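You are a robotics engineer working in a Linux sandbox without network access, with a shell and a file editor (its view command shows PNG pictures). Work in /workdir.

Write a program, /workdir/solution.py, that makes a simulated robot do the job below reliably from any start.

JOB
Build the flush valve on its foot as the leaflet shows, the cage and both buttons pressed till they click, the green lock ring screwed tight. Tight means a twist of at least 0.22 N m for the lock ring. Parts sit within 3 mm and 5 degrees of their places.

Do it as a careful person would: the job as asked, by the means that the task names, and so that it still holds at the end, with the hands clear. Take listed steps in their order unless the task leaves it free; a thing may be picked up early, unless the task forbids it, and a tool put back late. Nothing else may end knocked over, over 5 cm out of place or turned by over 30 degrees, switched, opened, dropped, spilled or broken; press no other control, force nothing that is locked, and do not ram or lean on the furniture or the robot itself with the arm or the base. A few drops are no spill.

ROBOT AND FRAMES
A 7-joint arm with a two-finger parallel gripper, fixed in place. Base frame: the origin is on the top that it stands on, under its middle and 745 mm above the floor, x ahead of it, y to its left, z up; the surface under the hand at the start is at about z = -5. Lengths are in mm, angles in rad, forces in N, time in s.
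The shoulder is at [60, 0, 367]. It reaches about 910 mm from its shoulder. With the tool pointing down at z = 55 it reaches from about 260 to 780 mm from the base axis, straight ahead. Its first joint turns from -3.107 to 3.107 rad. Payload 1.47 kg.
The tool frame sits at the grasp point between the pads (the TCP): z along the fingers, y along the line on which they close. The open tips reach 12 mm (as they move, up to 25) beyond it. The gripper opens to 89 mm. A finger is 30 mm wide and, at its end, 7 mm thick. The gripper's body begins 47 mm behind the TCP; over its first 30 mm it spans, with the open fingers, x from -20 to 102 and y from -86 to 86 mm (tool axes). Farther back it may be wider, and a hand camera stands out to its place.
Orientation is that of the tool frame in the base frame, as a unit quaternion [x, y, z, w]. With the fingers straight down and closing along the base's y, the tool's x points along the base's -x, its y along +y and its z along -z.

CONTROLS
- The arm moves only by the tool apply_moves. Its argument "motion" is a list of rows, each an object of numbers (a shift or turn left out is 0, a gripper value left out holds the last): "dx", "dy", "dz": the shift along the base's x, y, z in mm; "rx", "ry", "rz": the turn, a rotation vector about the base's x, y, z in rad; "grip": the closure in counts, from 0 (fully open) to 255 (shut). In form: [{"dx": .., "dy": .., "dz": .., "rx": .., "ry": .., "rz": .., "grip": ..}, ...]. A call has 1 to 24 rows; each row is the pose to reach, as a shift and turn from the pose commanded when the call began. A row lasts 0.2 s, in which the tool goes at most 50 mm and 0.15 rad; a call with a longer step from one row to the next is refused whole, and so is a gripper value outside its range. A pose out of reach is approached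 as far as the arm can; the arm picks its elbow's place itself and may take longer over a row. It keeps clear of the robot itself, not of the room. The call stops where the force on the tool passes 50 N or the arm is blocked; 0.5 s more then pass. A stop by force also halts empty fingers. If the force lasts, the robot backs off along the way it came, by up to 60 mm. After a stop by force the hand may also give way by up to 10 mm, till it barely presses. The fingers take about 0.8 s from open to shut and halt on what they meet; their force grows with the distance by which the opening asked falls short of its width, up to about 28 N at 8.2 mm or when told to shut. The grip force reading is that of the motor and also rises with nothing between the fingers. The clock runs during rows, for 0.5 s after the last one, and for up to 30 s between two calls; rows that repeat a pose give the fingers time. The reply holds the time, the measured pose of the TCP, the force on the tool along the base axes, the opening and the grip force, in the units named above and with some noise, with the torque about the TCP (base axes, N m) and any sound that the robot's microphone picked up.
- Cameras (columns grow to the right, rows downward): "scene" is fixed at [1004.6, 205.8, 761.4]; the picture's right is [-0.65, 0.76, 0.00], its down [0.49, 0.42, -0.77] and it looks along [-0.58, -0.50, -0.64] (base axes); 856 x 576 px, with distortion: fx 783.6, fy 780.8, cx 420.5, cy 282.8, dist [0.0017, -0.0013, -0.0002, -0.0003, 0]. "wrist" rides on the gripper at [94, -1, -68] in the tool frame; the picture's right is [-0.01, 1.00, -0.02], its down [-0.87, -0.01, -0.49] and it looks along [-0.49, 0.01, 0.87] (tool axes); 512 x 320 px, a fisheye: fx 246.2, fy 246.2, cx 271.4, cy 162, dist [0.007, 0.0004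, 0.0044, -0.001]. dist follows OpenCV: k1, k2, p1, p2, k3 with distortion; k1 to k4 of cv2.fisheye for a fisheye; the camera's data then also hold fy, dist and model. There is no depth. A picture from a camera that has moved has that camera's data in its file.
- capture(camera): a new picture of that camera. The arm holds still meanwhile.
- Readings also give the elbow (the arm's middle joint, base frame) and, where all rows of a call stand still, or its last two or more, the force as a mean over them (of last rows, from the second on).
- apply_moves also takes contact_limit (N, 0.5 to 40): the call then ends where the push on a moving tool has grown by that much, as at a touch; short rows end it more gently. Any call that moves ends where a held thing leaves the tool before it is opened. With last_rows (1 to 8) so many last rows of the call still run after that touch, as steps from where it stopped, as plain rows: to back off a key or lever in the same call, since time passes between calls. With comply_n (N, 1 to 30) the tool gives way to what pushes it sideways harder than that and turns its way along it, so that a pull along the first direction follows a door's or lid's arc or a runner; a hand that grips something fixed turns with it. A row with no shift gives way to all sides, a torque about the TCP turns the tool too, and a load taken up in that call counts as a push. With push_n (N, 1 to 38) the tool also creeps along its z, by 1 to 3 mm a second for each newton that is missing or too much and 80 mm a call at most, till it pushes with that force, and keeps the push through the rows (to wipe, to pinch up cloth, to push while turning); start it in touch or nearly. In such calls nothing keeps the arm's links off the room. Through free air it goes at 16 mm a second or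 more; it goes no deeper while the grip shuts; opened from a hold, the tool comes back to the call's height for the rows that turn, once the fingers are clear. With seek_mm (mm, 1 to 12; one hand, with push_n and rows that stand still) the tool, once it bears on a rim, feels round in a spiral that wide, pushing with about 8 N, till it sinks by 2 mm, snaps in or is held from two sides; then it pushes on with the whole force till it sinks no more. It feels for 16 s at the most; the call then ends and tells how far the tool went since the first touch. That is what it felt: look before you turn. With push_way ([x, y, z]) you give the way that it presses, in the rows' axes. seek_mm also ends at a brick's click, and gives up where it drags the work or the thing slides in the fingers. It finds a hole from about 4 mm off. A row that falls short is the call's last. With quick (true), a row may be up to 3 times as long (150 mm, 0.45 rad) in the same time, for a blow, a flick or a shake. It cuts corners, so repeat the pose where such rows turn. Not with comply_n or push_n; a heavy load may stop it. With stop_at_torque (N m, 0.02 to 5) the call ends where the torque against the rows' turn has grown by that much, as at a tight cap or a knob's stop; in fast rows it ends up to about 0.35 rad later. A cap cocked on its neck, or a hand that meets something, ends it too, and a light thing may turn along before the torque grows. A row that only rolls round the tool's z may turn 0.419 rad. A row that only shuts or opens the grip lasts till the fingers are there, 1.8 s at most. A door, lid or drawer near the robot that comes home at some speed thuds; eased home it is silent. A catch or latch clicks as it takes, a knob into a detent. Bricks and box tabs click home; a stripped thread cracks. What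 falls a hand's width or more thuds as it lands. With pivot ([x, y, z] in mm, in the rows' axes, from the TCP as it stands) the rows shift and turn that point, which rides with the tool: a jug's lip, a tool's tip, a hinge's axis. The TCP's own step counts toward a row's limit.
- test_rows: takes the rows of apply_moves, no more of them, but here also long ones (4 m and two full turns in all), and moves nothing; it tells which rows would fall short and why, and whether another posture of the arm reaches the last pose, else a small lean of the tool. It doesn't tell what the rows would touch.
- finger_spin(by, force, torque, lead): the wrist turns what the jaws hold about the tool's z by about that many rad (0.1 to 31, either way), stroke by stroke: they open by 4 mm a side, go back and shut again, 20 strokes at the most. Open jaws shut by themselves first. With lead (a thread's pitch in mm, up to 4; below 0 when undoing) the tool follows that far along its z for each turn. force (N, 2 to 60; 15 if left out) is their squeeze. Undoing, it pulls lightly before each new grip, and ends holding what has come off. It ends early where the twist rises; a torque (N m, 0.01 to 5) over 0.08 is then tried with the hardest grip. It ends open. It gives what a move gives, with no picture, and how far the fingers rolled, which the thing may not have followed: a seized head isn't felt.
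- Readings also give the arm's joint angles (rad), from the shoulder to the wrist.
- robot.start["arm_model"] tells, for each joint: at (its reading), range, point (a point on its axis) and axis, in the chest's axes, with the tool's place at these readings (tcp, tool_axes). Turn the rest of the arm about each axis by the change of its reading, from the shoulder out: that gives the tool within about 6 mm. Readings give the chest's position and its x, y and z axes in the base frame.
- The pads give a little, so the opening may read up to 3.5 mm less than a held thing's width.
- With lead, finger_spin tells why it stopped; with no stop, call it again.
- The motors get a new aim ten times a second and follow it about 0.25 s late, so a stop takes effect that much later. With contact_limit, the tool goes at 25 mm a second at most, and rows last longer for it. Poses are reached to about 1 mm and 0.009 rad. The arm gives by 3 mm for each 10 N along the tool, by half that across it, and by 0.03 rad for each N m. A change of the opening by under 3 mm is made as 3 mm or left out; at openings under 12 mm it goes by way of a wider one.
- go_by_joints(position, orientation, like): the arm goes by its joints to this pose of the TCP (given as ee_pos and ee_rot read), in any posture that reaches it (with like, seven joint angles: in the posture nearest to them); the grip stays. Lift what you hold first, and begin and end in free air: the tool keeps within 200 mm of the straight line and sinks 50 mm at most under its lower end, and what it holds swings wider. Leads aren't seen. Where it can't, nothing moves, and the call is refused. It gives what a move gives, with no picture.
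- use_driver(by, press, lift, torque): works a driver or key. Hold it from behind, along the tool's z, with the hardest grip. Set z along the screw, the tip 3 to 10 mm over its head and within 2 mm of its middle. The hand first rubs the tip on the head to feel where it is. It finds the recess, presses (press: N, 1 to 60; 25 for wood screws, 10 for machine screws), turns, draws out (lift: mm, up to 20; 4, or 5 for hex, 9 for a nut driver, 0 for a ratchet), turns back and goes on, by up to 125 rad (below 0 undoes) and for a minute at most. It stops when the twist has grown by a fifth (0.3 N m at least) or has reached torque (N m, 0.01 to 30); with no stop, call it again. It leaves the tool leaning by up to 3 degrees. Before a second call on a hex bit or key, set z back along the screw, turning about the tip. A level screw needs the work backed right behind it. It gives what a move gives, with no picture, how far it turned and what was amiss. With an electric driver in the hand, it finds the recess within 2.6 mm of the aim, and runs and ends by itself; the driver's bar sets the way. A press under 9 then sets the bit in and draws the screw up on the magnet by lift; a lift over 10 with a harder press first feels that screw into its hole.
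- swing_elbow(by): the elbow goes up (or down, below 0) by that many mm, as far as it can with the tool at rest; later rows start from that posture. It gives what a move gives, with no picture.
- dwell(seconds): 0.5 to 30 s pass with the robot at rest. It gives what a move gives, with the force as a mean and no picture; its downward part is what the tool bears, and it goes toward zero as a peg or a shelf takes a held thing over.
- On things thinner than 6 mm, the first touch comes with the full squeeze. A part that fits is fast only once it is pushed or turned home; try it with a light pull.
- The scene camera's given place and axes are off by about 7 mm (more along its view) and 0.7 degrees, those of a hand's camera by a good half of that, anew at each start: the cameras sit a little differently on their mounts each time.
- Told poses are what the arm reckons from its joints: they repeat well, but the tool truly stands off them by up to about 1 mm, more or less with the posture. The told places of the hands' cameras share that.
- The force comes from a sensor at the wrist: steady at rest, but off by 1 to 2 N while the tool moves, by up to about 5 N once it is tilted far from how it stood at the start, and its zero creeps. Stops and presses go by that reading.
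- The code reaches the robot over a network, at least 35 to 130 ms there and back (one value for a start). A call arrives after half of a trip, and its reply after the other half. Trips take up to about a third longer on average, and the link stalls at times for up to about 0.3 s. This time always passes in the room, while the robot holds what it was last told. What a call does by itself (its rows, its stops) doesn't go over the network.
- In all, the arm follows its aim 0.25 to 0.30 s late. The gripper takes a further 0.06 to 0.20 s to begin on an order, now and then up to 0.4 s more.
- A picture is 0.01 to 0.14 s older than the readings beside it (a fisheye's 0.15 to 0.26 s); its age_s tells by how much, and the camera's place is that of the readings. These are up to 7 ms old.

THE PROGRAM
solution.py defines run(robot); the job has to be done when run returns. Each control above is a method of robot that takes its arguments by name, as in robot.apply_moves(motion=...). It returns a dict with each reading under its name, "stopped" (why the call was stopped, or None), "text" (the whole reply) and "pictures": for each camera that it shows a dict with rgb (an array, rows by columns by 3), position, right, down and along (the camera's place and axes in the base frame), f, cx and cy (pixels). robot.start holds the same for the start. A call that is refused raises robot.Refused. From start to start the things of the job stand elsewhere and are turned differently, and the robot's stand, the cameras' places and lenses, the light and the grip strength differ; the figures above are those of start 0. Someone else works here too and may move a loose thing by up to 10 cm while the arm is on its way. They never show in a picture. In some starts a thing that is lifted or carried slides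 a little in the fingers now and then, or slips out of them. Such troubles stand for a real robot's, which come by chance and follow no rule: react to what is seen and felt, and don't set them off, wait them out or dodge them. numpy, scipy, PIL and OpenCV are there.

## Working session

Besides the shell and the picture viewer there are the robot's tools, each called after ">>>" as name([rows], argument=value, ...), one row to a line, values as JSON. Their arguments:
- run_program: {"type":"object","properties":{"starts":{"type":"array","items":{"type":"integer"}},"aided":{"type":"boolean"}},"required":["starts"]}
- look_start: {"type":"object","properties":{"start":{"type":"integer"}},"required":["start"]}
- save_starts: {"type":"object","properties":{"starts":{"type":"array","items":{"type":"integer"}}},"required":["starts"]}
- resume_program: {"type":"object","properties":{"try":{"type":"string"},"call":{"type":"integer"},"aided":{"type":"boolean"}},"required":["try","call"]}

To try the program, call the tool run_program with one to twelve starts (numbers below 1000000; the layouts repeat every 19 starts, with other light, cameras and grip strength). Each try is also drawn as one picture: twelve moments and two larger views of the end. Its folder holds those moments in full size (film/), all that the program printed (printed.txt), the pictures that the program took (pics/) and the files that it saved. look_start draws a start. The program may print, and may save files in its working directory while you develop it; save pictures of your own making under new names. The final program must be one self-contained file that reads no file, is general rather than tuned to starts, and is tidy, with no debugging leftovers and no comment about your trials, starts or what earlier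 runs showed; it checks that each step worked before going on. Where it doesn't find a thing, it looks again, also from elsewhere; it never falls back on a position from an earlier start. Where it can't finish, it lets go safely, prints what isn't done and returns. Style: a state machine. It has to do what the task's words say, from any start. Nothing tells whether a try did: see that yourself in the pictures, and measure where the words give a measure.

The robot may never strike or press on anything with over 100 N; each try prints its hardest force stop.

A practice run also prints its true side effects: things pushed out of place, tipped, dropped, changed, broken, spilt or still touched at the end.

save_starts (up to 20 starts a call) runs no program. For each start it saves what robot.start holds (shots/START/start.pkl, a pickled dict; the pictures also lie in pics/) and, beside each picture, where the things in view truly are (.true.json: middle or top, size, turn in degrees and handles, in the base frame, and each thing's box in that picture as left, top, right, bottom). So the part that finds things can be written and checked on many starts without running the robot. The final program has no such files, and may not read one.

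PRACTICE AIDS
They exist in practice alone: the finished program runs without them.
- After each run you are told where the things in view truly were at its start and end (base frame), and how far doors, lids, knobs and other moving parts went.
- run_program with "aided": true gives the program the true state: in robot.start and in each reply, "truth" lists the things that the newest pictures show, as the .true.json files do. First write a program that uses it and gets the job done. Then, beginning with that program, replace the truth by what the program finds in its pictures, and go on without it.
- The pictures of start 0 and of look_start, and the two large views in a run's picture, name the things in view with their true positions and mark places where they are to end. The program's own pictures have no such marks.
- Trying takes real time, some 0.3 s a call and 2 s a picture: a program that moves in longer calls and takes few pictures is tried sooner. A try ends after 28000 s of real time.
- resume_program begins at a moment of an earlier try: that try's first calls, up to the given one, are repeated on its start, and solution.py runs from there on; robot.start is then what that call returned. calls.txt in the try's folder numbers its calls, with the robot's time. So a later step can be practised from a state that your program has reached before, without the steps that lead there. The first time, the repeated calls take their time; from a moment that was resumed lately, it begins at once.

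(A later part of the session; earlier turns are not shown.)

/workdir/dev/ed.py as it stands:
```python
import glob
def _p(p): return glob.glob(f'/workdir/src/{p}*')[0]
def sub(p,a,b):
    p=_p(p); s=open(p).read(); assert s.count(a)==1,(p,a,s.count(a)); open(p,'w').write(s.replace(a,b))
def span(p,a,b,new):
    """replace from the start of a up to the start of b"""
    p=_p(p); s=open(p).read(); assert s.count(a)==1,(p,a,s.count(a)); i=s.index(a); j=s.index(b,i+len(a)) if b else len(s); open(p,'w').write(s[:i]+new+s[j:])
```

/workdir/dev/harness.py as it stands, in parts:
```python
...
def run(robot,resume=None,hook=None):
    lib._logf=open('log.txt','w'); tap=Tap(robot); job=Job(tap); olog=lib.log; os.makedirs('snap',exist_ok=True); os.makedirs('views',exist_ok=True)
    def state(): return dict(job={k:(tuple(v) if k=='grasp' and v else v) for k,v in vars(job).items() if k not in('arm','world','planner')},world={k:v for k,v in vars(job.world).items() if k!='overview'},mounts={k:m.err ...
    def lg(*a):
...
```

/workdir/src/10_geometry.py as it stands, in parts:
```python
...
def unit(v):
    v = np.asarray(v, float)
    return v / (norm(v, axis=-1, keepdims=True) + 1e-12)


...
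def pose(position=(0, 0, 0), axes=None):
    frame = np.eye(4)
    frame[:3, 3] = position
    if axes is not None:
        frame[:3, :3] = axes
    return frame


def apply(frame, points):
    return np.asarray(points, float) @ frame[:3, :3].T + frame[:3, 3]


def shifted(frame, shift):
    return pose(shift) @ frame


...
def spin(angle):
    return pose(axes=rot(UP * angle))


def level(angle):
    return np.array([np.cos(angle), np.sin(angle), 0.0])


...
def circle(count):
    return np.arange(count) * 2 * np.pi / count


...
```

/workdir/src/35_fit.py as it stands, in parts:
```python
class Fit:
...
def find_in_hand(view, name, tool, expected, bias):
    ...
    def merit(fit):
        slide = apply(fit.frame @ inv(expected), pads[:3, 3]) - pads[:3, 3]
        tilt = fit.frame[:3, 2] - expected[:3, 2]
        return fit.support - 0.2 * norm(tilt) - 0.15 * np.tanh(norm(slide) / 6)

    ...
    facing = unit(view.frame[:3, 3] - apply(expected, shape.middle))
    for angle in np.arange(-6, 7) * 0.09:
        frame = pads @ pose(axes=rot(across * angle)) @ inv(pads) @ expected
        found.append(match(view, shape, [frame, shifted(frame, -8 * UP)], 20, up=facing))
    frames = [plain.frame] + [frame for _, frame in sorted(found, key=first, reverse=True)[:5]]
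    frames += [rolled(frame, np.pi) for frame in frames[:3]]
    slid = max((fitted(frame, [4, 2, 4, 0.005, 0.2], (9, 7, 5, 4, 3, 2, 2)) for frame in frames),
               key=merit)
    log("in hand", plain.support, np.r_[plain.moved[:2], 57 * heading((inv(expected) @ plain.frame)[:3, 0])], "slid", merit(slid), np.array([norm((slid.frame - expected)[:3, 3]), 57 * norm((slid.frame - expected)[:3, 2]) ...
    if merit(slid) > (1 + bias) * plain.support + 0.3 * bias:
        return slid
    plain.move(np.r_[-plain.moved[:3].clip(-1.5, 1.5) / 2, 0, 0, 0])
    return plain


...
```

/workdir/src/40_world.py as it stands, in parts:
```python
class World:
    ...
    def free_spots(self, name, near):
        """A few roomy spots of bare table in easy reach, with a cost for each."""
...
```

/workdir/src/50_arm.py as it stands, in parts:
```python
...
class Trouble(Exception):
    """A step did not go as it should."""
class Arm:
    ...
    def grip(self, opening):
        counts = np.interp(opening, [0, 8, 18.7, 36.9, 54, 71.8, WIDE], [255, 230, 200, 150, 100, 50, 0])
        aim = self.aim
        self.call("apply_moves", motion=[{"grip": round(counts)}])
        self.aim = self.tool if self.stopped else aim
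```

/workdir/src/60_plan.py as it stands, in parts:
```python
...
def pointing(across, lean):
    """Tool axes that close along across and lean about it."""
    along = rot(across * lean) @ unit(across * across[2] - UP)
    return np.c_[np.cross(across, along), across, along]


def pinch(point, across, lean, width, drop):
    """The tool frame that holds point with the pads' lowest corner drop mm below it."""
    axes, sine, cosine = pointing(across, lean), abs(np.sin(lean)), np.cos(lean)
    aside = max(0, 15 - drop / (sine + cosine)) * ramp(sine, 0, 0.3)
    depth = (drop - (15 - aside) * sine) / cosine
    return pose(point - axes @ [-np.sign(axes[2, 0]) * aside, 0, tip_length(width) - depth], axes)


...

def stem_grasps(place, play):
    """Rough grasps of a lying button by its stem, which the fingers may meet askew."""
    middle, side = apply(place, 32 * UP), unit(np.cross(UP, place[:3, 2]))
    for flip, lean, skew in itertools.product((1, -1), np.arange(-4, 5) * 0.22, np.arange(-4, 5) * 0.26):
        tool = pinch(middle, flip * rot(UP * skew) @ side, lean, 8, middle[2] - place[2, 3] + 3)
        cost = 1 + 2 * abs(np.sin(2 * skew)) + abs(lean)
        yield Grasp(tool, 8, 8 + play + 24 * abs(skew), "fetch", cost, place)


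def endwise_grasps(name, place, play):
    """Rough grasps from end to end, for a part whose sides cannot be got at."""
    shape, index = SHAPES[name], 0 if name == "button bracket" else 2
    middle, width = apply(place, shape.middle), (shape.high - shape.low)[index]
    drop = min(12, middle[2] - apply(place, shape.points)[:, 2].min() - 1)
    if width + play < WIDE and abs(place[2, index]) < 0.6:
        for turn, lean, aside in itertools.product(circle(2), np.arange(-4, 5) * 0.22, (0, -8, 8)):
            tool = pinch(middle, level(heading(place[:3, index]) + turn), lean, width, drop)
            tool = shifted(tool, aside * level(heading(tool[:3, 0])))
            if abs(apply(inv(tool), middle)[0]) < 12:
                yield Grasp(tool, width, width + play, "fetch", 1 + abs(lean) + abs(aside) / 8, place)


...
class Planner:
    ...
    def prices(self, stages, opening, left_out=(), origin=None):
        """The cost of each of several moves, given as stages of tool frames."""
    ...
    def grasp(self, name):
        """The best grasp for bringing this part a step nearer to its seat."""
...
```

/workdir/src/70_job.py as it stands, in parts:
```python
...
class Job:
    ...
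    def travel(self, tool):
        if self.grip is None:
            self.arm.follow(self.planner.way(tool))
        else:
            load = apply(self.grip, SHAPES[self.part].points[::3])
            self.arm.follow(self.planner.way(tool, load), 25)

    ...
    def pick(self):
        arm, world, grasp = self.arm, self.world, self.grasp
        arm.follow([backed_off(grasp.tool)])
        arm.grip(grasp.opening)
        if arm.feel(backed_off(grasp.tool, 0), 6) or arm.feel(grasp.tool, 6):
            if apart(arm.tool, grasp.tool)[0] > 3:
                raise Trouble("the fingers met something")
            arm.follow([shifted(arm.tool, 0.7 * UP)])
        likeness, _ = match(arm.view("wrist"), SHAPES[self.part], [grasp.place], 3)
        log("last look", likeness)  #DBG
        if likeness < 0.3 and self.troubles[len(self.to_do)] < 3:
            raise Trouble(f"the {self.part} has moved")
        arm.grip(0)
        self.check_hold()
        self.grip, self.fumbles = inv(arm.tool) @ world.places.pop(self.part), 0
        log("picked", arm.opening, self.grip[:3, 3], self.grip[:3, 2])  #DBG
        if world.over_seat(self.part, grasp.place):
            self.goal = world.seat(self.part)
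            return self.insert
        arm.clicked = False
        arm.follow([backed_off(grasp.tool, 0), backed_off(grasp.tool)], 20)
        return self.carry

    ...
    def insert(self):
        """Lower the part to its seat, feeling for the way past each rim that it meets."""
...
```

```bash
cd /workdir; ./sm '025_*' | cut -c1-170
```

```text
## 025_start10
26 seal mount 17: L0.97 H0.83/0.84 f37.7 f37.7 s-0.8 f-1.1 V0.85/0.83/1.0 
47 tube mount 28: L0.57 H0.61/0.67 f-0.2 V0.55/0.76/1.0 
65 float mount 48: L0.98 H0.89/0.84 f0.2 V0.71/0.96/0.3 
85 cage stand 58: L0.91 TRUE(-1 4 0 t0) H0.70/0.77 d0.5 
108 cage mount 37: L0.93 H0.76/0.75 f1.1 snap28 V0.81/0.80/0.2 
130 bracket fetch 54: L0.78 H0.42/0.84 SLID(2,1) d1.6 
148 bracket mount 54: L0.83 H0.60/0.82 f0.2 V0.76/0.82/0.4 
168 ring mount 49: L0.97 H0.80/0.91 f16.2 f16.2 s5.5 f5.5 spin-5.3 spin-5.0T V0.80/0.96/0.8 S0.84/-0.9 
199 half mount 15: L0.91 H0.88/0.90 f12.7 f0.8 t-0.1 snap15 V0.82/0.73/-0.1 
225 full mount 21: L0.75 H0.80/0.76 f1.0 t-0.1 snap28 V0.80/0.78/-0.6
## 025_start11
26 seal mount 17: L0.87 H0.70/0.68 f37.9 f37.8 s-1.4 f-1.5 V0.82/0.84/1.1 
53 tube mount 28: L0.53 H0.55/0.68 f-0.3 V0.71/0.78/0.7 
71 float mount 48: L0.97 H0.75/0.85 f71.4 f1.1 V0.67/0.96/-0.3 
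91 cage stand 37: L0.36 TRUE(0 1 -3 t1) H0.63/0.74 d2.8 
110 cage mount 37: L0.86 H0.77/0.74 f1.3 snap28 V0.83/0.80/0.3 
133 bracket mount 54: L0.92 H0.62/0.80 f0.3 V0.78/0.83/0.4 
151 ring mount 49: L0.98 H0.85/0.91 f15.6 f6.7 spin-5.2T V0.80/0.97/0.1 S0.84/-1.6 
177 half fetch 8: L0.74 
   !pick the half flush button is not in the fingers as planned 
192 half fetch 8: L0.93 
   !pick the half flush button is not in the fingers as planned 
206 half fetch 8: L0.94 H0.06/0.21 SLID(17,3) TRUE(-9 -11 11 t-2) H0.38/0.32 d-9.6 
228 half mount 15: L0.94 H0.77/0.69 f1.2 t-0.3 snap28 V0.70/0.80/-0.3 
255 full mount 21: L0.79 H0.72/0.76 f1.2 t0.1 snap15 V0.71/0.63/0.2
## 025_start12
27 seal mount 17: L0.97 H0.87/0.84 f37.5 f37.3 s-1.4 f-1.4 V0.84/0.87/0.4 
48 tube mount 28: L0.51 H0.62/0.78 f-0.6 V0.77/0.82/0.2 
66 float mount 48: L0.96 H0.83/0.82 f0.0 V0.68/0.94/-0.1 
86 cage stand 58: L0.97 H0.74/0.77 d0.3 
106 cage mount 37: L0.93 H0.75/0.77 snap f-0.2 V0.83/0.83/0.4 
128 bracket mount 54: L0.83 H0.61/0.82 f0.3 V0.77/0.83/0.5 
147 ring mount 49: L1.00 H0.48/0.76 SLID(2,2) f6.1 spin-5.8T V0.84/0.96/0.6 S0.86/0.1 
174 half mount 15: L0.82 H0.94/0.94 f0.5 t0.1 snap15 V0.79/0.74/-0.3 
201 full mount 21: L0.97 H0.86/0.80 f0.8 t-0.2 snap15 V0.85/0.69/-0.5
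## 025_start3
26 seal mount 17: L0.00 
   !pick the valve seal has moved 
39 seal mount 17: L0.94 
   !pick the part slipped out of the fingers 
53 seal mount 17: L0.95 H0.84/0.81 f37.6 f37.6 s-1.4 f-1.4 V0.84/0.85/0.7 
75 tube mount 28: L0.47 H0.56/0.43 f-0.1 V0.69/0.60/0.6 
93 float mount 48: L0.98 H0.80/0.84 f0.4 V0.67/0.97/0.2 
112 cage fetch 58: L0.95 
   !pick the part slipped out of the fingers 
126 cage fetch 58: L0.95 H0.44/0.64 SLID(3,1) d2.3 
144 cage stand 58: L0.92 H0.50/0.57 d0.7 
164 cage mount 37: L0.75 
   !pick the part slipped out of the fingers 
179 cage stand 58: L0.72 H0.73/0.81 d6.8 
199 cage mount 37: L0.92 H0.68/0.68 f1.4 snap28 V0.83/0.76/0.5 
221 bracket mount 54: L0.90 H0.58/0.78 f0.3 V0.79/0.84/0.4 
239 ring mount 49: L0.97 H0.81/0.91 f5.8 spin-5.2 spin-5.7T V0.84/0.97/-0.3 S0.86/0.0 
267 half mount 15: L0.93 H0.79/0.83 f1.3 t0.1 snap15 V0.70/0.88/-1.5 
292 full mount 21: L0.15 
   !pick the full flush button has moved 
306 full mount 21: L0.78 H0.74/0.69 f1.0 t-0.0 snap28 V0.78/0.56/-1.3
## 025_start6
26 seal mount 17: L0.96 H0.68/0.70 f37.3 f37.3 s-1.2 f-1.2 V0.83/0.81/0.9 
47 tube mount 28: L0.68 H0.57/0.65 f8.8 f-0.5 V0.60/0.69/1.5 
66 float mount 48: L0.98 H0.85/0.83 f72.9 f0.6 V0.71/0.98/0.5 
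88 cage stand 58: L0.86 TRUE(0 0 -3 t2) H0.25/0.56 SLID(3,1) d0.7 
109 cage mount 37: L0.94 H0.69/0.69 f1.4 snap28 V0.75/0.72/0.4 
132 bracket fetch 54: L0.85 H0.55/0.76 SLID(2,0) d1.4 
151 bracket mount 54: L0.78 H0.70/0.72 f25.3 f25.7 s-0.1 f-0.1 V0.64/0.74/1.0 
172 ring mount 49: L0.93 H0.87/0.90 f16.0 f16.1 s5.4 f5.4 spin-6.8 spin-7.1T V0.76/0.94/0.6 S0.81/-1.6 
202 half mount 15: L0.86 H0.87/0.88 f13.3 f1.4 t0.1 snap15 V0.82/0.77/0.3 
230 full fetch 62.70: L0.36 
   !pick the part slipped out of the fingers 
244 full fetch 62.70: L0.41 TRUE(0 2 -1 t1) H0.61/0.59 d-0.1 
263 full mount 21: L0.80 H0.85/0.84 f1.1 t-0.1 snap28 V0.81/0.68/0.1
## 025_start8
26 seal mount 17: L0.93 H0.76/0.74 f37.6 f37.5 s-0.6 f-0.7 V0.83/0.85/-0.1 
47 tube mount 28: L0.70 H0.64/0.64 f-0.4 V0.69/0.72/0.3 
65 float mount 48: L0.95 H0.87/0.87 f0.2 V0.68/0.96/-0.1 
84 cage stand 58: L0.81 H0.78/0.76 d-0.4 
107 cage mount 37: L0.93 H0.76/0.77 f1.4 snap28 V0.79/0.82/1.0 
131 bracket mount 54: L0.90 H0.62/0.82 f24.8 f24.6 s-0.4 f-0.4 V0.79/0.88/1.6 
152 ring mount 49: L0.99 H0.89/0.88 f16.0 f6.0 spin-5.3T V0.79/0.98/0.6 S0.85/1.2 
178 half fetch 62.90: L0.96 H0.95/0.92 d-0.2 
198 half mount 15: L0.96 H0.92/0.81 f1.1 t0.1 snap28 V0.72/0.76/-0.6 
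224 full mount 21: L0.53 H0.73/0.80 f21.9 f22.0 s12.6 f12.6 s0.1 f0.2 t-0.2 snap28 V0.81/0.90/-1.7
```

```bash
cd /workdir && awk '/== approach \[.half/,/== set_down/' runs/025_start11/log.txt | grep -E "^grasp|track w half|view|grip.: 255|TOUCH|truth|in hand" | cut -c1-170 | head -40
```

```text
grasp half flush button fetch 8 cost 4.74 16.40 play 42.96 z [ 0.4   0.15 -0.9 ] x [-0.85 -0.31 -0.43]
   view 177 wrist
track w half flush button share 1.00 was 0.92 score 0.92 at [618.12 524.78   1.51] up 0.08 moved 1.50
grasp half flush button fetch 8 cost 3.24 14.90 play 42.96 z [ 0.4   0.14 -0.9 ] x [-0.85 -0.31 -0.43]
   view 182 wrist
   # 183 apply {'n': 1, 'grip': 255} 437.70 [619.4, 527.3, 31.2] F [-1.7, 0.4, 7.3] o 0.00 mean force: [-0.5, -0.92, 6.73]
   view 187 wrist
track w half flush button share 1.00 was 0.93 score 0.93 at [616.54 528.93   1.51] up 0.08 moved 4.44
   view 188 scene
grasp half flush button fetch 8 cost 4.67 16.32 play 42.96 z [ 0.4   0.14 -0.9 ] x [0.85 0.31 0.43]
   view 192 wrist
track w half flush button share 1.00 was 0.89 score 0.89 at [616.73 528.92   1.51] up 0.08 moved 0.16
grasp half flush button fetch 8 cost 3.19 14.85 play 42.96 z [ 0.4   0.15 -0.9 ] x [0.85 0.31 0.43]
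   view 197 wrist
   # 198 apply {'n': 1, 'grip': 255} 464.90 [617.8, 533.4, 32.9] F [-2.1, 1.7, 8.3] o 0.00 mean force: [-0.99, 0.1, 7.42]
   view 202 wrist
track w half flush button share 0.98 was 0.89 score 0.89 at [615.38 532.72   1.51] up 0.08 moved 4.06
   view 203 scene
grasp half flush button fetch 8 cost 4.89 16.42 play 30.48 z [ 0.6  -0.1  -0.79] x [ 0.78 -0.13  0.61]
   view 206 wrist
track w half flush button share 1.00 was 0.93 score 0.93 at [615.97 533.18   1.51] up 0.08 moved 0.87
grasp half flush button fetch 8 cost 3.65 15.18 play 30.48 z [ 0.6  -0.11 -0.79] x [ 0.78 -0.14  0.61]
   view 211 wrist
   # 212 apply {'n': 1, 'grip': 255} 486.60 [612.3, 534.5, 27.8] F [-0.3, 0.4, 4.5] o 7.60 mean force: [-0.35, 0.57, 2.58]
   view 216 wrist
truth in hand [-1.1  0.7 -0.1] tilt 85 85
in hand 0.06 [ 0.03  0.65 -0.  ] slid 0.21 [16.84  3.48] SLID
   view 218 wrist
truth in hand [ -8.6 -10.7  11. ] tilt 83 85
in hand 0.38 [-0.06 -0.27  0.  ] slid 0.32 [1.53 0.21] 
grasp half flush button mount 15.60 cost 2.17 3.86 play 18.00 z [-0.57  0.11 -0.81] x [-0.8   0.16  0.59]
   view 228 wrist
track w half flush button share 1.00 was 0.88 score 0.88 at [148.22 539.9    1.51] up 0.08 moved 0.78
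grasp half flush button mount 15.60 cost 0.11 1.79 play 18.00 z [-0.57  0.11 -0.81] x [-0.8   0.16  0.59]
   view 233 wrist
   # 234 apply {'n': 1, 'grip': 255} 526.70 [177.4, 534.1, 25.6] F [-0.2, 0.9, 0.3] o 16.00 mean force: [-0.24, 0.96, 0.39]
   view 238 wrist
truth in hand [ 0.5 -0.2 -0.7] tilt 0 0
in hand 0.77 [ 0.07 -0.2  -0.  ] slid 0.69 [1.25 2.76] 
   # 240 apply {'contact_limit': 5, 'n': 13} 540.30 [286.8, 422.3, 168.6] F [-0.6, 0.6, 1.4] o 16.00 stopped in row 13: TOUCH
```

```bash
cd /workdir && cat > dev/e1.py <<'EOF'
from ed import *
span('60','def stem_grasps','def endwise_grasps','''def stem_grasps(place, play):
    """Rough grasps of a lying button by its stem. Fingers that meet it askew turn it square."""
    middle, side = apply(place, 32 * UP), unit(np.cross(UP, place[:3, 2]))
    for flip, lean, skew in itertools.product((1, -1), np.arange(-4, 5) * 0.22, np.arange(-3, 4) * 0.26):
        tool = pinch(middle, flip * rot(UP * skew) @ side, lean, 8, middle[2] - place[2, 3] + 3)
        yield Grasp(tool, 8, 8 + play + 24 * abs(skew), "fetch", 1 + 6 * skew ** 2 + abs(lean),
                    pose(middle) @ spin(skew) @ pose(-middle) @ place)


''')
sub('70','SHAPES[self.part], [grasp.place], 3)','SHAPES[self.part], [world.places[self.part]], 3)')
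sub('70','''        self.grip, self.fumbles = inv(arm.tool) @ world.places.pop(self.part), 0
''','''        del world.places[self.part]
        self.grip, self.fumbles = inv(arm.tool) @ grasp.place, 0
''')
sub('35','''    if merit(slid) > (1 + bias) * plain.support + 0.3 * bias:''','''    if merit(slid) > max(0.33, (1 + bias) * plain.support + 0.3 * bias):''')
sub('35','int(merit(slid) > (1 + bias) * plain.support + 0.3 * bias)','int(merit(slid) > max(0.33, (1 + bias) * plain.support + 0.3 * bias))')
EOF
./py e1.py; cat > dev/sab.py <<'EOF'
"""practice only: drops / flips parts on purpose to exercise the recovery"""
import harness,lib,os
from lib import *
def make(plan):
    def hook(job,st):
        rng=np.random.default_rng(int(os.getcwd().split('start')[-1])+int(os.path.basename(os.getcwd())[:3])); todo={k:list(v) for k,v in plan.items()}
        a,w,P=job.arm,job.world,job.planner; ocarry=job.carry; og=lib.grasps
        def nxt(): return next((v for k,v in todo.items() if k in job.part),[])
        def gr(name,place):
            G=list(og(name,place))
            return [g._replace(use='stand') for g in G if g.use=='fetch' and g.tool[2,0]>.7 and g.width==HOLDS_STANDING[name][1]] if nxt()[:1]==['flip'] else G
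        lib.grasps=gr
        def carry():
            L=nxt()
            if not L or (L[0]!='flip' and job.grasp.use!='mount'): return ocarry()
            act=L[0]
            if act=='flip':
                sp=w.free_spots(job.part,a.tool[:3,3])[0]
                T=[pose(s+62*UP,pointing(level(t),l)) for s in sp for t in circle(12) for l in (-1.55,1.55)]; T=[t for t in T if (t@job.grip)[2,2]<-.5]
                job.travel(T[P.prices([np.array(T)],60).argmin()])
            else:
                goal=P.goal(job.part,job.grasp,job.grip,a.tool)[1]
                job.travel(shifted(goal@inv(job.grip),(SEATS[job.part].travel+HOVER+10)*UP+act*level(rng.uniform(0,7))))
            L.pop(0); a.grip(min(88,a.opening+25)); a.grip(0); raise Trouble(f'SABOTAGE {act}')
        job.carry=carry; job.run()
    return lambda robot:harness.run(robot,hook=hook)
EOF
cat > solution.py <<'EOF'
import sys; sys.path.insert(0,'/workdir/dev')
import sab
run=sab.make(dict(seal=['flip',30],tube=[40],float=[35],bracket=['flip',45],ring=[40],half=[20],full=[30]))
EOF
```

```text
(no output)
```

>>> run_program(starts=[13,14], aided=true)

```text
start 13: the program crashed; ended at 0 s after 0 calls; force stops 0; side effects: none; picture: runs/026_start13/film.png
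truly, at the start (base frame, mm): valve seal middle [483.0, -274.0, 0.0], turned 99.0 degrees; overflow tube middle [267.0, -31.0, 45.0], turned -170.0 degrees; float middle [371.0, -45.0, 7.0], turned -62.0 degrees; button bracket middle [215.0, -240.0, 3.0], turned -161.0 degrees; valve cage middle [155.0, -279.0, 19.0], turned -6.0 degrees; lock ring middle [510.0, -106.0, 5.0], turned 86.0 degrees; full flush button middle [601.0, -289.0, 1.0], turned 144.0 degrees; half flush button middle [633.0, -25.0, -1.0], turned -28.0 degrees; leaflet middle [375.0, -447.0, 125.0], turned 179.0 degrees
truly, at the end (base frame, mm): valve seal middle [483.0, -274.0, 0.0], turned 99.0 degrees; overflow tube middle [267.0, -31.0, 45.0], turned -170.0 degrees; float middle [371.0, -45.0, 7.0], turned -62.0 degrees; button bracket middle [215.0, -240.0, 3.0], turned -161.0 degrees; valve cage middle [155.0, -279.0, 19.0], turned -6.0 degrees; lock ring middle [510.0, -106.0, 5.0], turned 86.0 degrees; full flush button middle [601.0, -289.0, 1.0], turned 144.0 degrees; half flush button middle [633.0, -25.0, -1.0], turned -28.0 degrees; leaflet middle [375.0, -447.0, 125.0], turned 179.0 degrees
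CRASH AttributeError("Can't get local object 'make.<locals>.hook.<locals>.carry'")
Traceback (most recent call last):
  File "/workdir/dev/sab.py", line 26, in <lambda>
    return lambda robot:harness.run(robot,hook=hook)
                        ~~~~~~~~~~~^^^^^^^^^^^^^^^^^
  File "/workdir/dev/harness.py", line 44, in run
    finally: pickle.dump(state(),open('end.pkl','wb'))
             ~~~~~~~~~~~^^^^^^^^^^^^^^^^^^^^^^^^^^^^^^
AttributeError: Can't get local object 'make.<locals>.hook.<locals>.carry'

start 14: the program crashed; ended at 0 s after 0 calls; force stops 0; side effects: none; picture: runs/026_start14/film.png
truly, at the start (base frame, mm): valve seal middle [391.0, -375.0, 3.0], turned 17.0 degrees; overflow tube middle [578.0, -213.0, 48.0], turned -82.0 degrees; float middle [96.0, -452.0, 9.0], turned -68.0 degrees; button bracket middle [299.0, -107.0, 5.0], turned 129.0 degrees; valve cage middle [100.0, -370.0, 22.0], turned -80.0 degrees; lock ring middle [435.0, -135.0, 7.0], turned 9.0 degrees; full flush button middle [477.0, -437.0, 3.0], turned -26.0 degrees; half flush button middle [456.0, -258.0, 1.0], turned -34.0 degrees; button stand middle [550.0, -302.0, 8.0], turned 171.0 degrees; leaflet middle [299.0, -597.0, 128.0], turned -178.0 degrees
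truly, at the end (base frame, mm): valve seal middle [391.0, -375.0, 3.0], turned 17.0 degrees; overflow tube middle [578.0, -213.0, 48.0], turned -82.0 degrees; float middle [96.0, -452.0, 9.0], turned -68.0 degrees; button bracket middle [299.0, -107.0, 5.0], turned 129.0 degrees; valve cage middle [100.0, -370.0, 22.0], turned -80.0 degrees; lock ring middle [435.0, -135.0, 7.0], turned 9.0 degrees; full flush button middle [477.0, -437.0, 3.0], turned -26.0 degrees; half flush button middle [456.0, -258.0, 1.0], turned -34.0 degrees; button stand middle [550.0, -302.0, 8.0], turned 171.0 degrees; leaflet middle [299.0, -597.0, 128.0], turned -178.0 degrees
CRASH AttributeError("Can't get local object 'make.<locals>.hook.<locals>.carry'")
Traceback (most recent call last):
  File "/workdir/dev/sab.py", line 26, in <lambda>
    return lambda robot:harness.run(robot,hook=hook)
                        ~~~~~~~~~~~^^^^^^^^^^^^^^^^^
  File "/workdir/dev/harness.py", line 44, in run
    finally: pickle.dump(state(),open('end.pkl','wb'))
             ~~~~~~~~~~~^^^^^^^^^^^^^^^^^^^^^^^^^^^^^^
AttributeError: Can't get local object 'make.<locals>.hook.<locals>.carry'
```

```bash
cd /workdir && sed -i "s/if k not in('arm','world','planner')/if k not in('arm','world','planner','carry')/" dev/harness.py
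```

```text
(no output)
```

>>> run_program(starts=[13,14], aided=true)

```text
start 13: the program ran to its end; ended at 390 s after 236 calls; force stops 14, the hardest at 136 N; side effects: fv seal on the floor; picture: runs/027_start13/film.png
truly, at the start (base frame, mm): valve seal middle [483.0, -274.0, 0.0], turned 99.0 degrees; overflow tube middle [267.0, -31.0, 45.0], turned -170.0 degrees; float middle [371.0, -45.0, 7.0], turned -62.0 degrees; button bracket middle [215.0, -240.0, 3.0], turned -161.0 degrees; valve cage middle [155.0, -279.0, 19.0], turned -6.0 degrees; lock ring middle [510.0, -106.0, 5.0], turned 86.0 degrees; full flush button middle [601.0, -289.0, 1.0], turned 144.0 degrees; half flush button middle [633.0, -25.0, -1.0], turned -28.0 degrees; leaflet middle [375.0, -447.0, 125.0], turned 179.0 degrees
truly, at the end (base frame, mm): overflow tube middle [267.0, -31.0, 45.0], turned -170.0 degrees; float middle [371.0, -45.0, 7.0], turned -62.0 degrees; button bracket middle [215.0, -240.0, 3.0], turned -161.0 degrees; valve cage middle [155.0, -279.0, 19.0], turned -6.0 degrees; lock ring middle [510.0, -106.0, 5.0], turned 86.0 degrees; full flush button middle [601.0, -289.0, 1.0], turned 144.0 degrees; half flush button middle [633.0, -25.0, -1.0], turned -28.0 degrees; leaflet middle [375.0, -447.0, 125.0], turned 179.0 degrees; button stand middle [595.0, -218.0, 6.0], turned -153.0 degrees
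carry: stopped in row 20: the force on the tool passed its limit at 54 N (the readings are from after the stop); the commanded pose is now the measured one
carry: stopped in row 5: the force on the tool passed its limit at 100 N (the readings are from after the stop); the commanded pose is now the measured one
carry: stopped in row 5: the force on the tool passed its limit at 71 N (the readings are from after the stop); the commanded pose is now the measured one
carry: stopped in row 6: the force on the tool passed its limit at 66 N (the readings are from after the stop); the commanded pose is now the measured one
carry: stopped in row 9: the force on the tool passed its limit at 125 N (the readings are from after the stop); the commanded pose is now the measured one
carry: stopped in row 5: the force on the tool passed its limit at 126 N (the readings are from after the stop); the commanded pose is now the measured one
carry: stopped in row 5: the force on the tool passed its limit at 99 N (the readings are from after the stop); the commanded pose is now the measured one
carry: stopped in row 4: the force on the tool passed its limit at 136 N (the readings are from after the stop); the commanded pose is now the measured one
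carry: stopped in row 12: the force on the tool passed its limit at 55 N (the readings are from after the stop); the commanded pose is now the measured one
carry: stopped in row 7: the force on the tool passed its limit at 62 N (the readings are from after the stop); the commanded pose is now the measured one
carry: stopped in row 5: the force on the tool passed its limit at 66 N (the readings are from after the stop); the commanded pose is now the measured one
carry: stopped in row 5: the force on the tool passed its limit at 68 N (the readings are from after the stop); the commanded pose is now the measured one
locate: the valve seal is nowhere to be seen
locate: the valve seal is nowhere to be seen
locate: the valve seal is nowhere to be seen
Not done: valve seal, overflow tube, float, valve cage, button bracket, lock ring, half flush button, full flush button

start 14: the program ran to its end; ended at 164 s after 88 calls; force stops 4, the hardest at 121 N; side effects: none; picture: runs/027_start14/film.png
truly, at the start (base frame, mm): valve seal middle [391.0, -375.0, 3.0], turned 17.0 degrees; overflow tube middle [578.0, -213.0, 48.0], turned -82.0 degrees; float middle [96.0, -452.0, 9.0], turned -68.0 degrees; button bracket middle [299.0, -107.0, 5.0], turned 129.0 degrees; valve cage middle [100.0, -370.0, 22.0], turned -80.0 degrees; lock ring middle [435.0, -135.0, 7.0], turned 9.0 degrees; full flush button middle [477.0, -437.0, 3.0], turned -26.0 degrees; half flush button middle [456.0, -258.0, 1.0], turned -34.0 degrees; button stand middle [550.0, -302.0, 8.0], turned 171.0 degrees; leaflet middle [299.0, -597.0, 128.0], turned -178.0 degrees
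truly, at the end (base frame, mm): valve seal middle [-37.0, -261.0, 3.0], turned 34.0 degrees; overflow tube middle [578.0, -213.0, 48.0], turned -82.0 degrees; float middle [95.0, -475.0, 9.0], turned -65.0 degrees; button bracket middle [299.0, -107.0, 5.0], turned 129.0 degrees; valve cage middle [111.0, -425.0, 22.0], turned -93.0 degrees; lock ring middle [435.0, -135.0, 7.0], turned 9.0 degrees; full flush button middle [477.0, -437.0, 3.0], turned -26.0 degrees; half flush button middle [456.0, -258.0, 1.0], turned -34.0 degrees; leaflet middle [299.0, -597.0, 128.0], turned -178.0 degrees; button stand middle [550.0, -302.0, 8.0], turned 171.0 degrees
carry: stopped in row 18: the force on the tool passed its limit at 79 N (the readings are from after the stop); the commanded pose is now the measured one
carry: stopped in row 7: the force on the tool passed its limit at 82 N (the readings are from after the stop); the commanded pose is now the measured one
carry: stopped in row 5: the force on the tool passed its limit at 121 N (the readings are from after the stop); the commanded pose is now the measured one
carry: stopped in row 4: the force on the tool passed its limit at 69 N (the readings are from after the stop); the commanded pose is now the measured one
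approach: no way to take the valve seal
approach: no way to take the valve seal
approach: no way to take the valve seal
approach: no way to take the valve seal
recover: the arm fell short
recover: the arm fell short
recover: the arm fell short
recover: the arm fell short
recover: the arm fell short
recover: the arm fell short
recover: the arm fell short
withdraw: the arm fell short
Not done: valve seal, overflow tube, float, valve cage, button bracket, lock ring, half flush button, full flush button
```

```bash
cd /workdir && for r in 13 14; do awk '/== carry/{c++} c>=1&&c<=3' runs/027_start$r/log.txt | cut -c1-150 | grep -v "^TROUBLE" | head -22; done; tail -22 runs/027_start14/log.txt | cut -c1-170 | head -12
```

```text
== carry ['valve seal'] call 33 cpu 22
way 260 spare 2.00 q [-0.54  1.13  0.04  1.77  1.05  1.64  0.24]
   # 34 apply {'n': 20} 77.20 [380.1, -185.4, 117.2] F [0.0, 0.0, 0.1] o 17.70 
   # 35 apply {'n': 20} 81.90 [476.8, 24.9, 98.7] F [0.9, 0.6, 1.9] o 17.70 stops so far: 1, the hardest at 54 N / stopped in row 20: the force on the
== recover ['valve seal'] call 35 cpu 22
   # 36 dwell {'seconds': 1.5} 83.90 [476.6, 24.6, 98.8] F [0.6, 0.3, 1.2] o 17.70 mean force: [0.75, 0.34, 1.38] / stops so far: 1, the hardest at 54
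   # 37 apply {'n': 5} 85.50 [476.7, 24.1, 113.7] F [0.3, 0.0, 0.3] o 17.70 stops so far: 1, the hardest at 54 N
== carry ['valve seal'] call 37 cpu 22
way 0 spare 2.00 q [-0.54  1.13  0.04  1.77  1.05  1.64  0.24]
   # 38 apply {'n': 6} 87.10 [478.4, 38.2, 89.0] F [-2.7, -0.6, 0.3] o 17.70 stops so far: 2, the hardest at 100 N / stopped in row 5: the force on th
== recover ['valve seal'] call 38 cpu 22
   # 39 dwell {'seconds': 1.5} 89.10 [474.1, 38.0, 91.8] F [0.4, 0.3, 0.5] o 17.70 mean force: [0.42, 0.3, 1.16] / stops so far: 2, the hardest at 100
   # 40 apply {'n': 5} 90.70 [474.1, 37.6, 106.4] F [0.0, 0.2, 0.0] o 17.70 stops so far: 2, the hardest at 100 N
== carry ['valve seal'] call 40 cpu 22
way 0 spare 2.00 q [-0.54  1.13  0.04  1.77  1.05  1.64  0.24]
   # 41 apply {'n': 6} 92.20 [471.5, 44.6, 86.1] F [-0.3, 2.1, 1.3] o 17.70 stops so far: 3, the hardest at 100 N / stopped in row 5: the force on the
== recover ['valve seal'] call 41 cpu 22
   # 42 dwell {'seconds': 1.5} 94.20 [472.1, 43.4, 88.3] F [0.4, 0.5, 3.0] o 17.70 mean force: [0.23, 0.31, 3.01] / stops so far: 3, the hardest at 10
   # 43 apply {'n': 5} 95.80 [472.2, 42.7, 103.3] F [0.2, 0.2, 0.2] o 17.70 stops so far: 3, the hardest at 100 N
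== carry ['valve seal'] call 33 cpu 20
way 260 spare 2.00 q [-1.12  1.11 -0.02  1.79 -0.61  1.74 -0.15]
   # 34 apply {'n': 20} 80.00 [173.0, -329.9, 120.2] F [0.6, 0.3, 0.5] o 18.10 
   # 35 apply {'n': 20} 84.10 [30.7, -300.1, 134.6] F [1.9, 1.8, 0.1] o 18.10 stops so far: 1, the hardest at 79 N / stopped in row 18: the force on t
== recover ['valve seal'] call 35 cpu 21
   # 36 dwell {'seconds': 1.5} 86.20 [28.7, -300.1, 141.3] F [0.6, 0.6, 2.1] o 18.10 mean force: [0.53, 0.66, 1.96] / stops so far: 1, the hardest at 
   # 37 apply {'n': 5} 87.90 [28.3, -300.0, 156.4] F [0.2, 0.4, 1.6] o 18.10 stops so far: 1, the hardest at 79 N
== carry ['valve seal'] call 37 cpu 21
way 0 spare 2.00 q [-1.12  1.11 -0.02  1.79 -0.61  1.74 -0.15]
   # 38 apply {'n': 8} 89.80 [27.4, -299.9, 91.9] F [0.5, -3.1, 2.8] o 18.10 stops so far: 2, the hardest at 82 N / stopped in row 7: the force on the
== recover ['valve seal'] call 38 cpu 21
   # 39 dwell {'seconds': 1.5} 92.00 [27.6, -298.6, 91.6] F [0.4, 1.0, 3.3] o 18.10 mean force: [0.41, 0.6, 3.03] / stops so far: 2, the hardest at 82
   # 40 apply {'n': 5} 93.70 [27.7, -298.5, 106.7] F [0.8, 0.3, 1.6] o 18.10 stops so far: 2, the hardest at 82 N
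== carry ['valve seal'] call 40 cpu 21
way 0 spare 2.00 q [-1.12  1.11 -0.02  1.79 -0.61  1.74 -0.15]
   # 41 apply {'n': 6} 95.30 [21.6, -299.7, 83.9] F [0.7, 3.5, 1.3] o 18.10 stops so far: 3, the hardest at 121 N / stopped in row 5: the force on the
== recover ['valve seal'] call 41 cpu 21
   # 42 dwell {'seconds': 1.5} 98.00 [21.2, -301.8, 85.5] F [0.6, 0.7, 2.4] o 18.10 mean force: [0.56, 0.58, 2.2] / stops so far: 3, the hardest at 12
   # 43 apply {'n': 5} 99.70 [21.5, -302.2, 100.4] F [0.3, 0.3, 1.9] o 18.10 stops so far: 3, the hardest at 121 N
   # 76 apply {'n': 1, 'grip': 0} 148.00 [242.5, -428.7, 237.7] F [0.1, 0.3, 1.7] o 88.00 mean force: [0.17, 0.43, 1.65] / stops so far: 4, the hardest at 121 N
   # 77 apply {'n': 7} 149.30 [243.4, -429.2, 253.4] F [0.5, 0.5, 2.0] o 88.00 out of reach, approached as far as the arm can: row 3 (row 3: the arm is stretched; short b
TROUBLE recover ['valve seal'] the arm fell short 
== recover ['valve seal'] call 77 cpu 26
   # 78 dwell {'seconds': 1.5} 151.40 [243.6, -429.0, 253.4] F [0.3, 0.3, 1.6] o 88.00 mean force: [0.25, 0.32, 1.61] / stops so far: 4, the hardest at 121 N
   # 79 apply {'n': 1, 'grip': 0} 152.30 [243.6, -429.0, 253.4] F [0.2, 0.3, 1.5] o 88.00 mean force: [0.24, 0.33, 1.58] / stops so far: 4, the hardest at 121 N
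   # 80 apply {'n': 7} 153.70 [244.3, -429.1, 268.9] F [0.0, 0.6, 1.4] o 88.00 out of reach, approached as far as the arm can: row 3 (row 3: the arm is stretched; short b
TROUBLE recover ['valve seal'] the arm fell short 
== recover ['valve seal'] call 80 cpu 26
   # 81 dwell {'seconds': 1.5} 156.00 [244.4, -429.1, 269.2] F [0.3, 0.5, 1.4] o 88.00 mean force: [0.25, 0.46, 1.46] / stops so far: 4, the hardest at 121 N
   # 82 apply {'n': 1, 'grip': 0} 156.80 [244.4, -429.1, 269.2] F [0.2, 0.4, 1.4] o 88.00 mean force: [0.23, 0.46, 1.43] / stops so far: 4, the hardest at 121 N
   # 83 apply {'n': 7} 158.10 [245.9, -428.4, 284.4] F [0.6, 0.5, 1.7] o 88.00 out of reach, approached as far as the arm can: row 3 (row 3: the arm is stretched; short b
```

View /workdir/runs/027_start14/film.png

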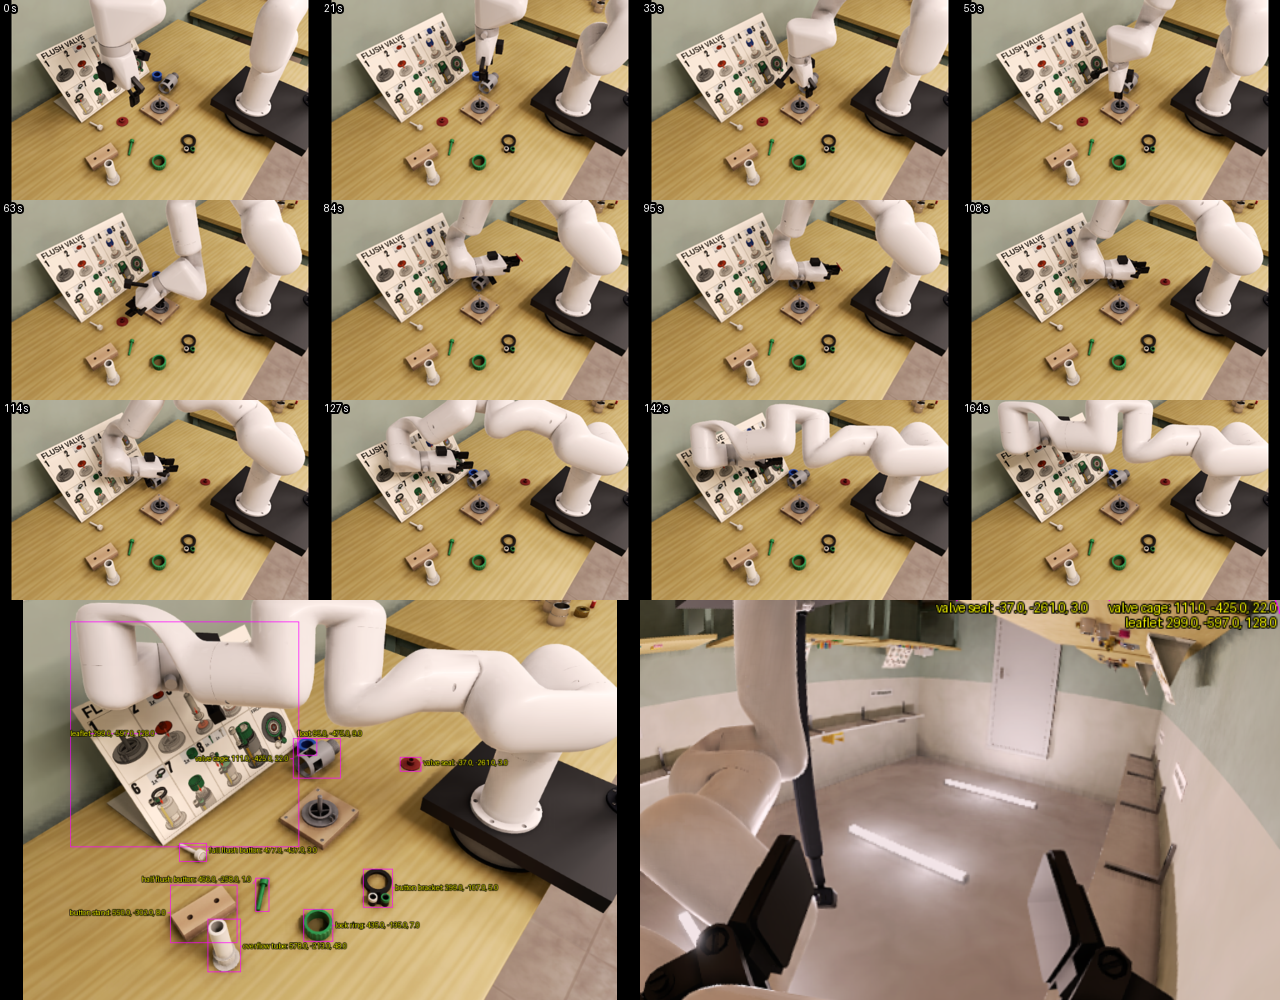

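```bash
cd /workdir && wc -l src/* && cat build
```

```text
    6 src/00_head.txt
   96 src/10_geometry.py
  114 src/20_shapes.py
   87 src/25_parts.py
  116 src/27_body.py
  179 src/30_view.py
  182 src/35_fit.py
  275 src/40_world.py
  106 src/50_arm.py
  267 src/60_plan.py
  383 src/70_job.py
 1811 total
#!/bin/bash
# builds the self-contained solution.py
cd /workdir
{ cat src/00_head.txt; cat src/[1-9]*.py | grep -v '#DBG$'; } > solution.py
python3 -m py_compile solution.py && wc -l solution.py
```

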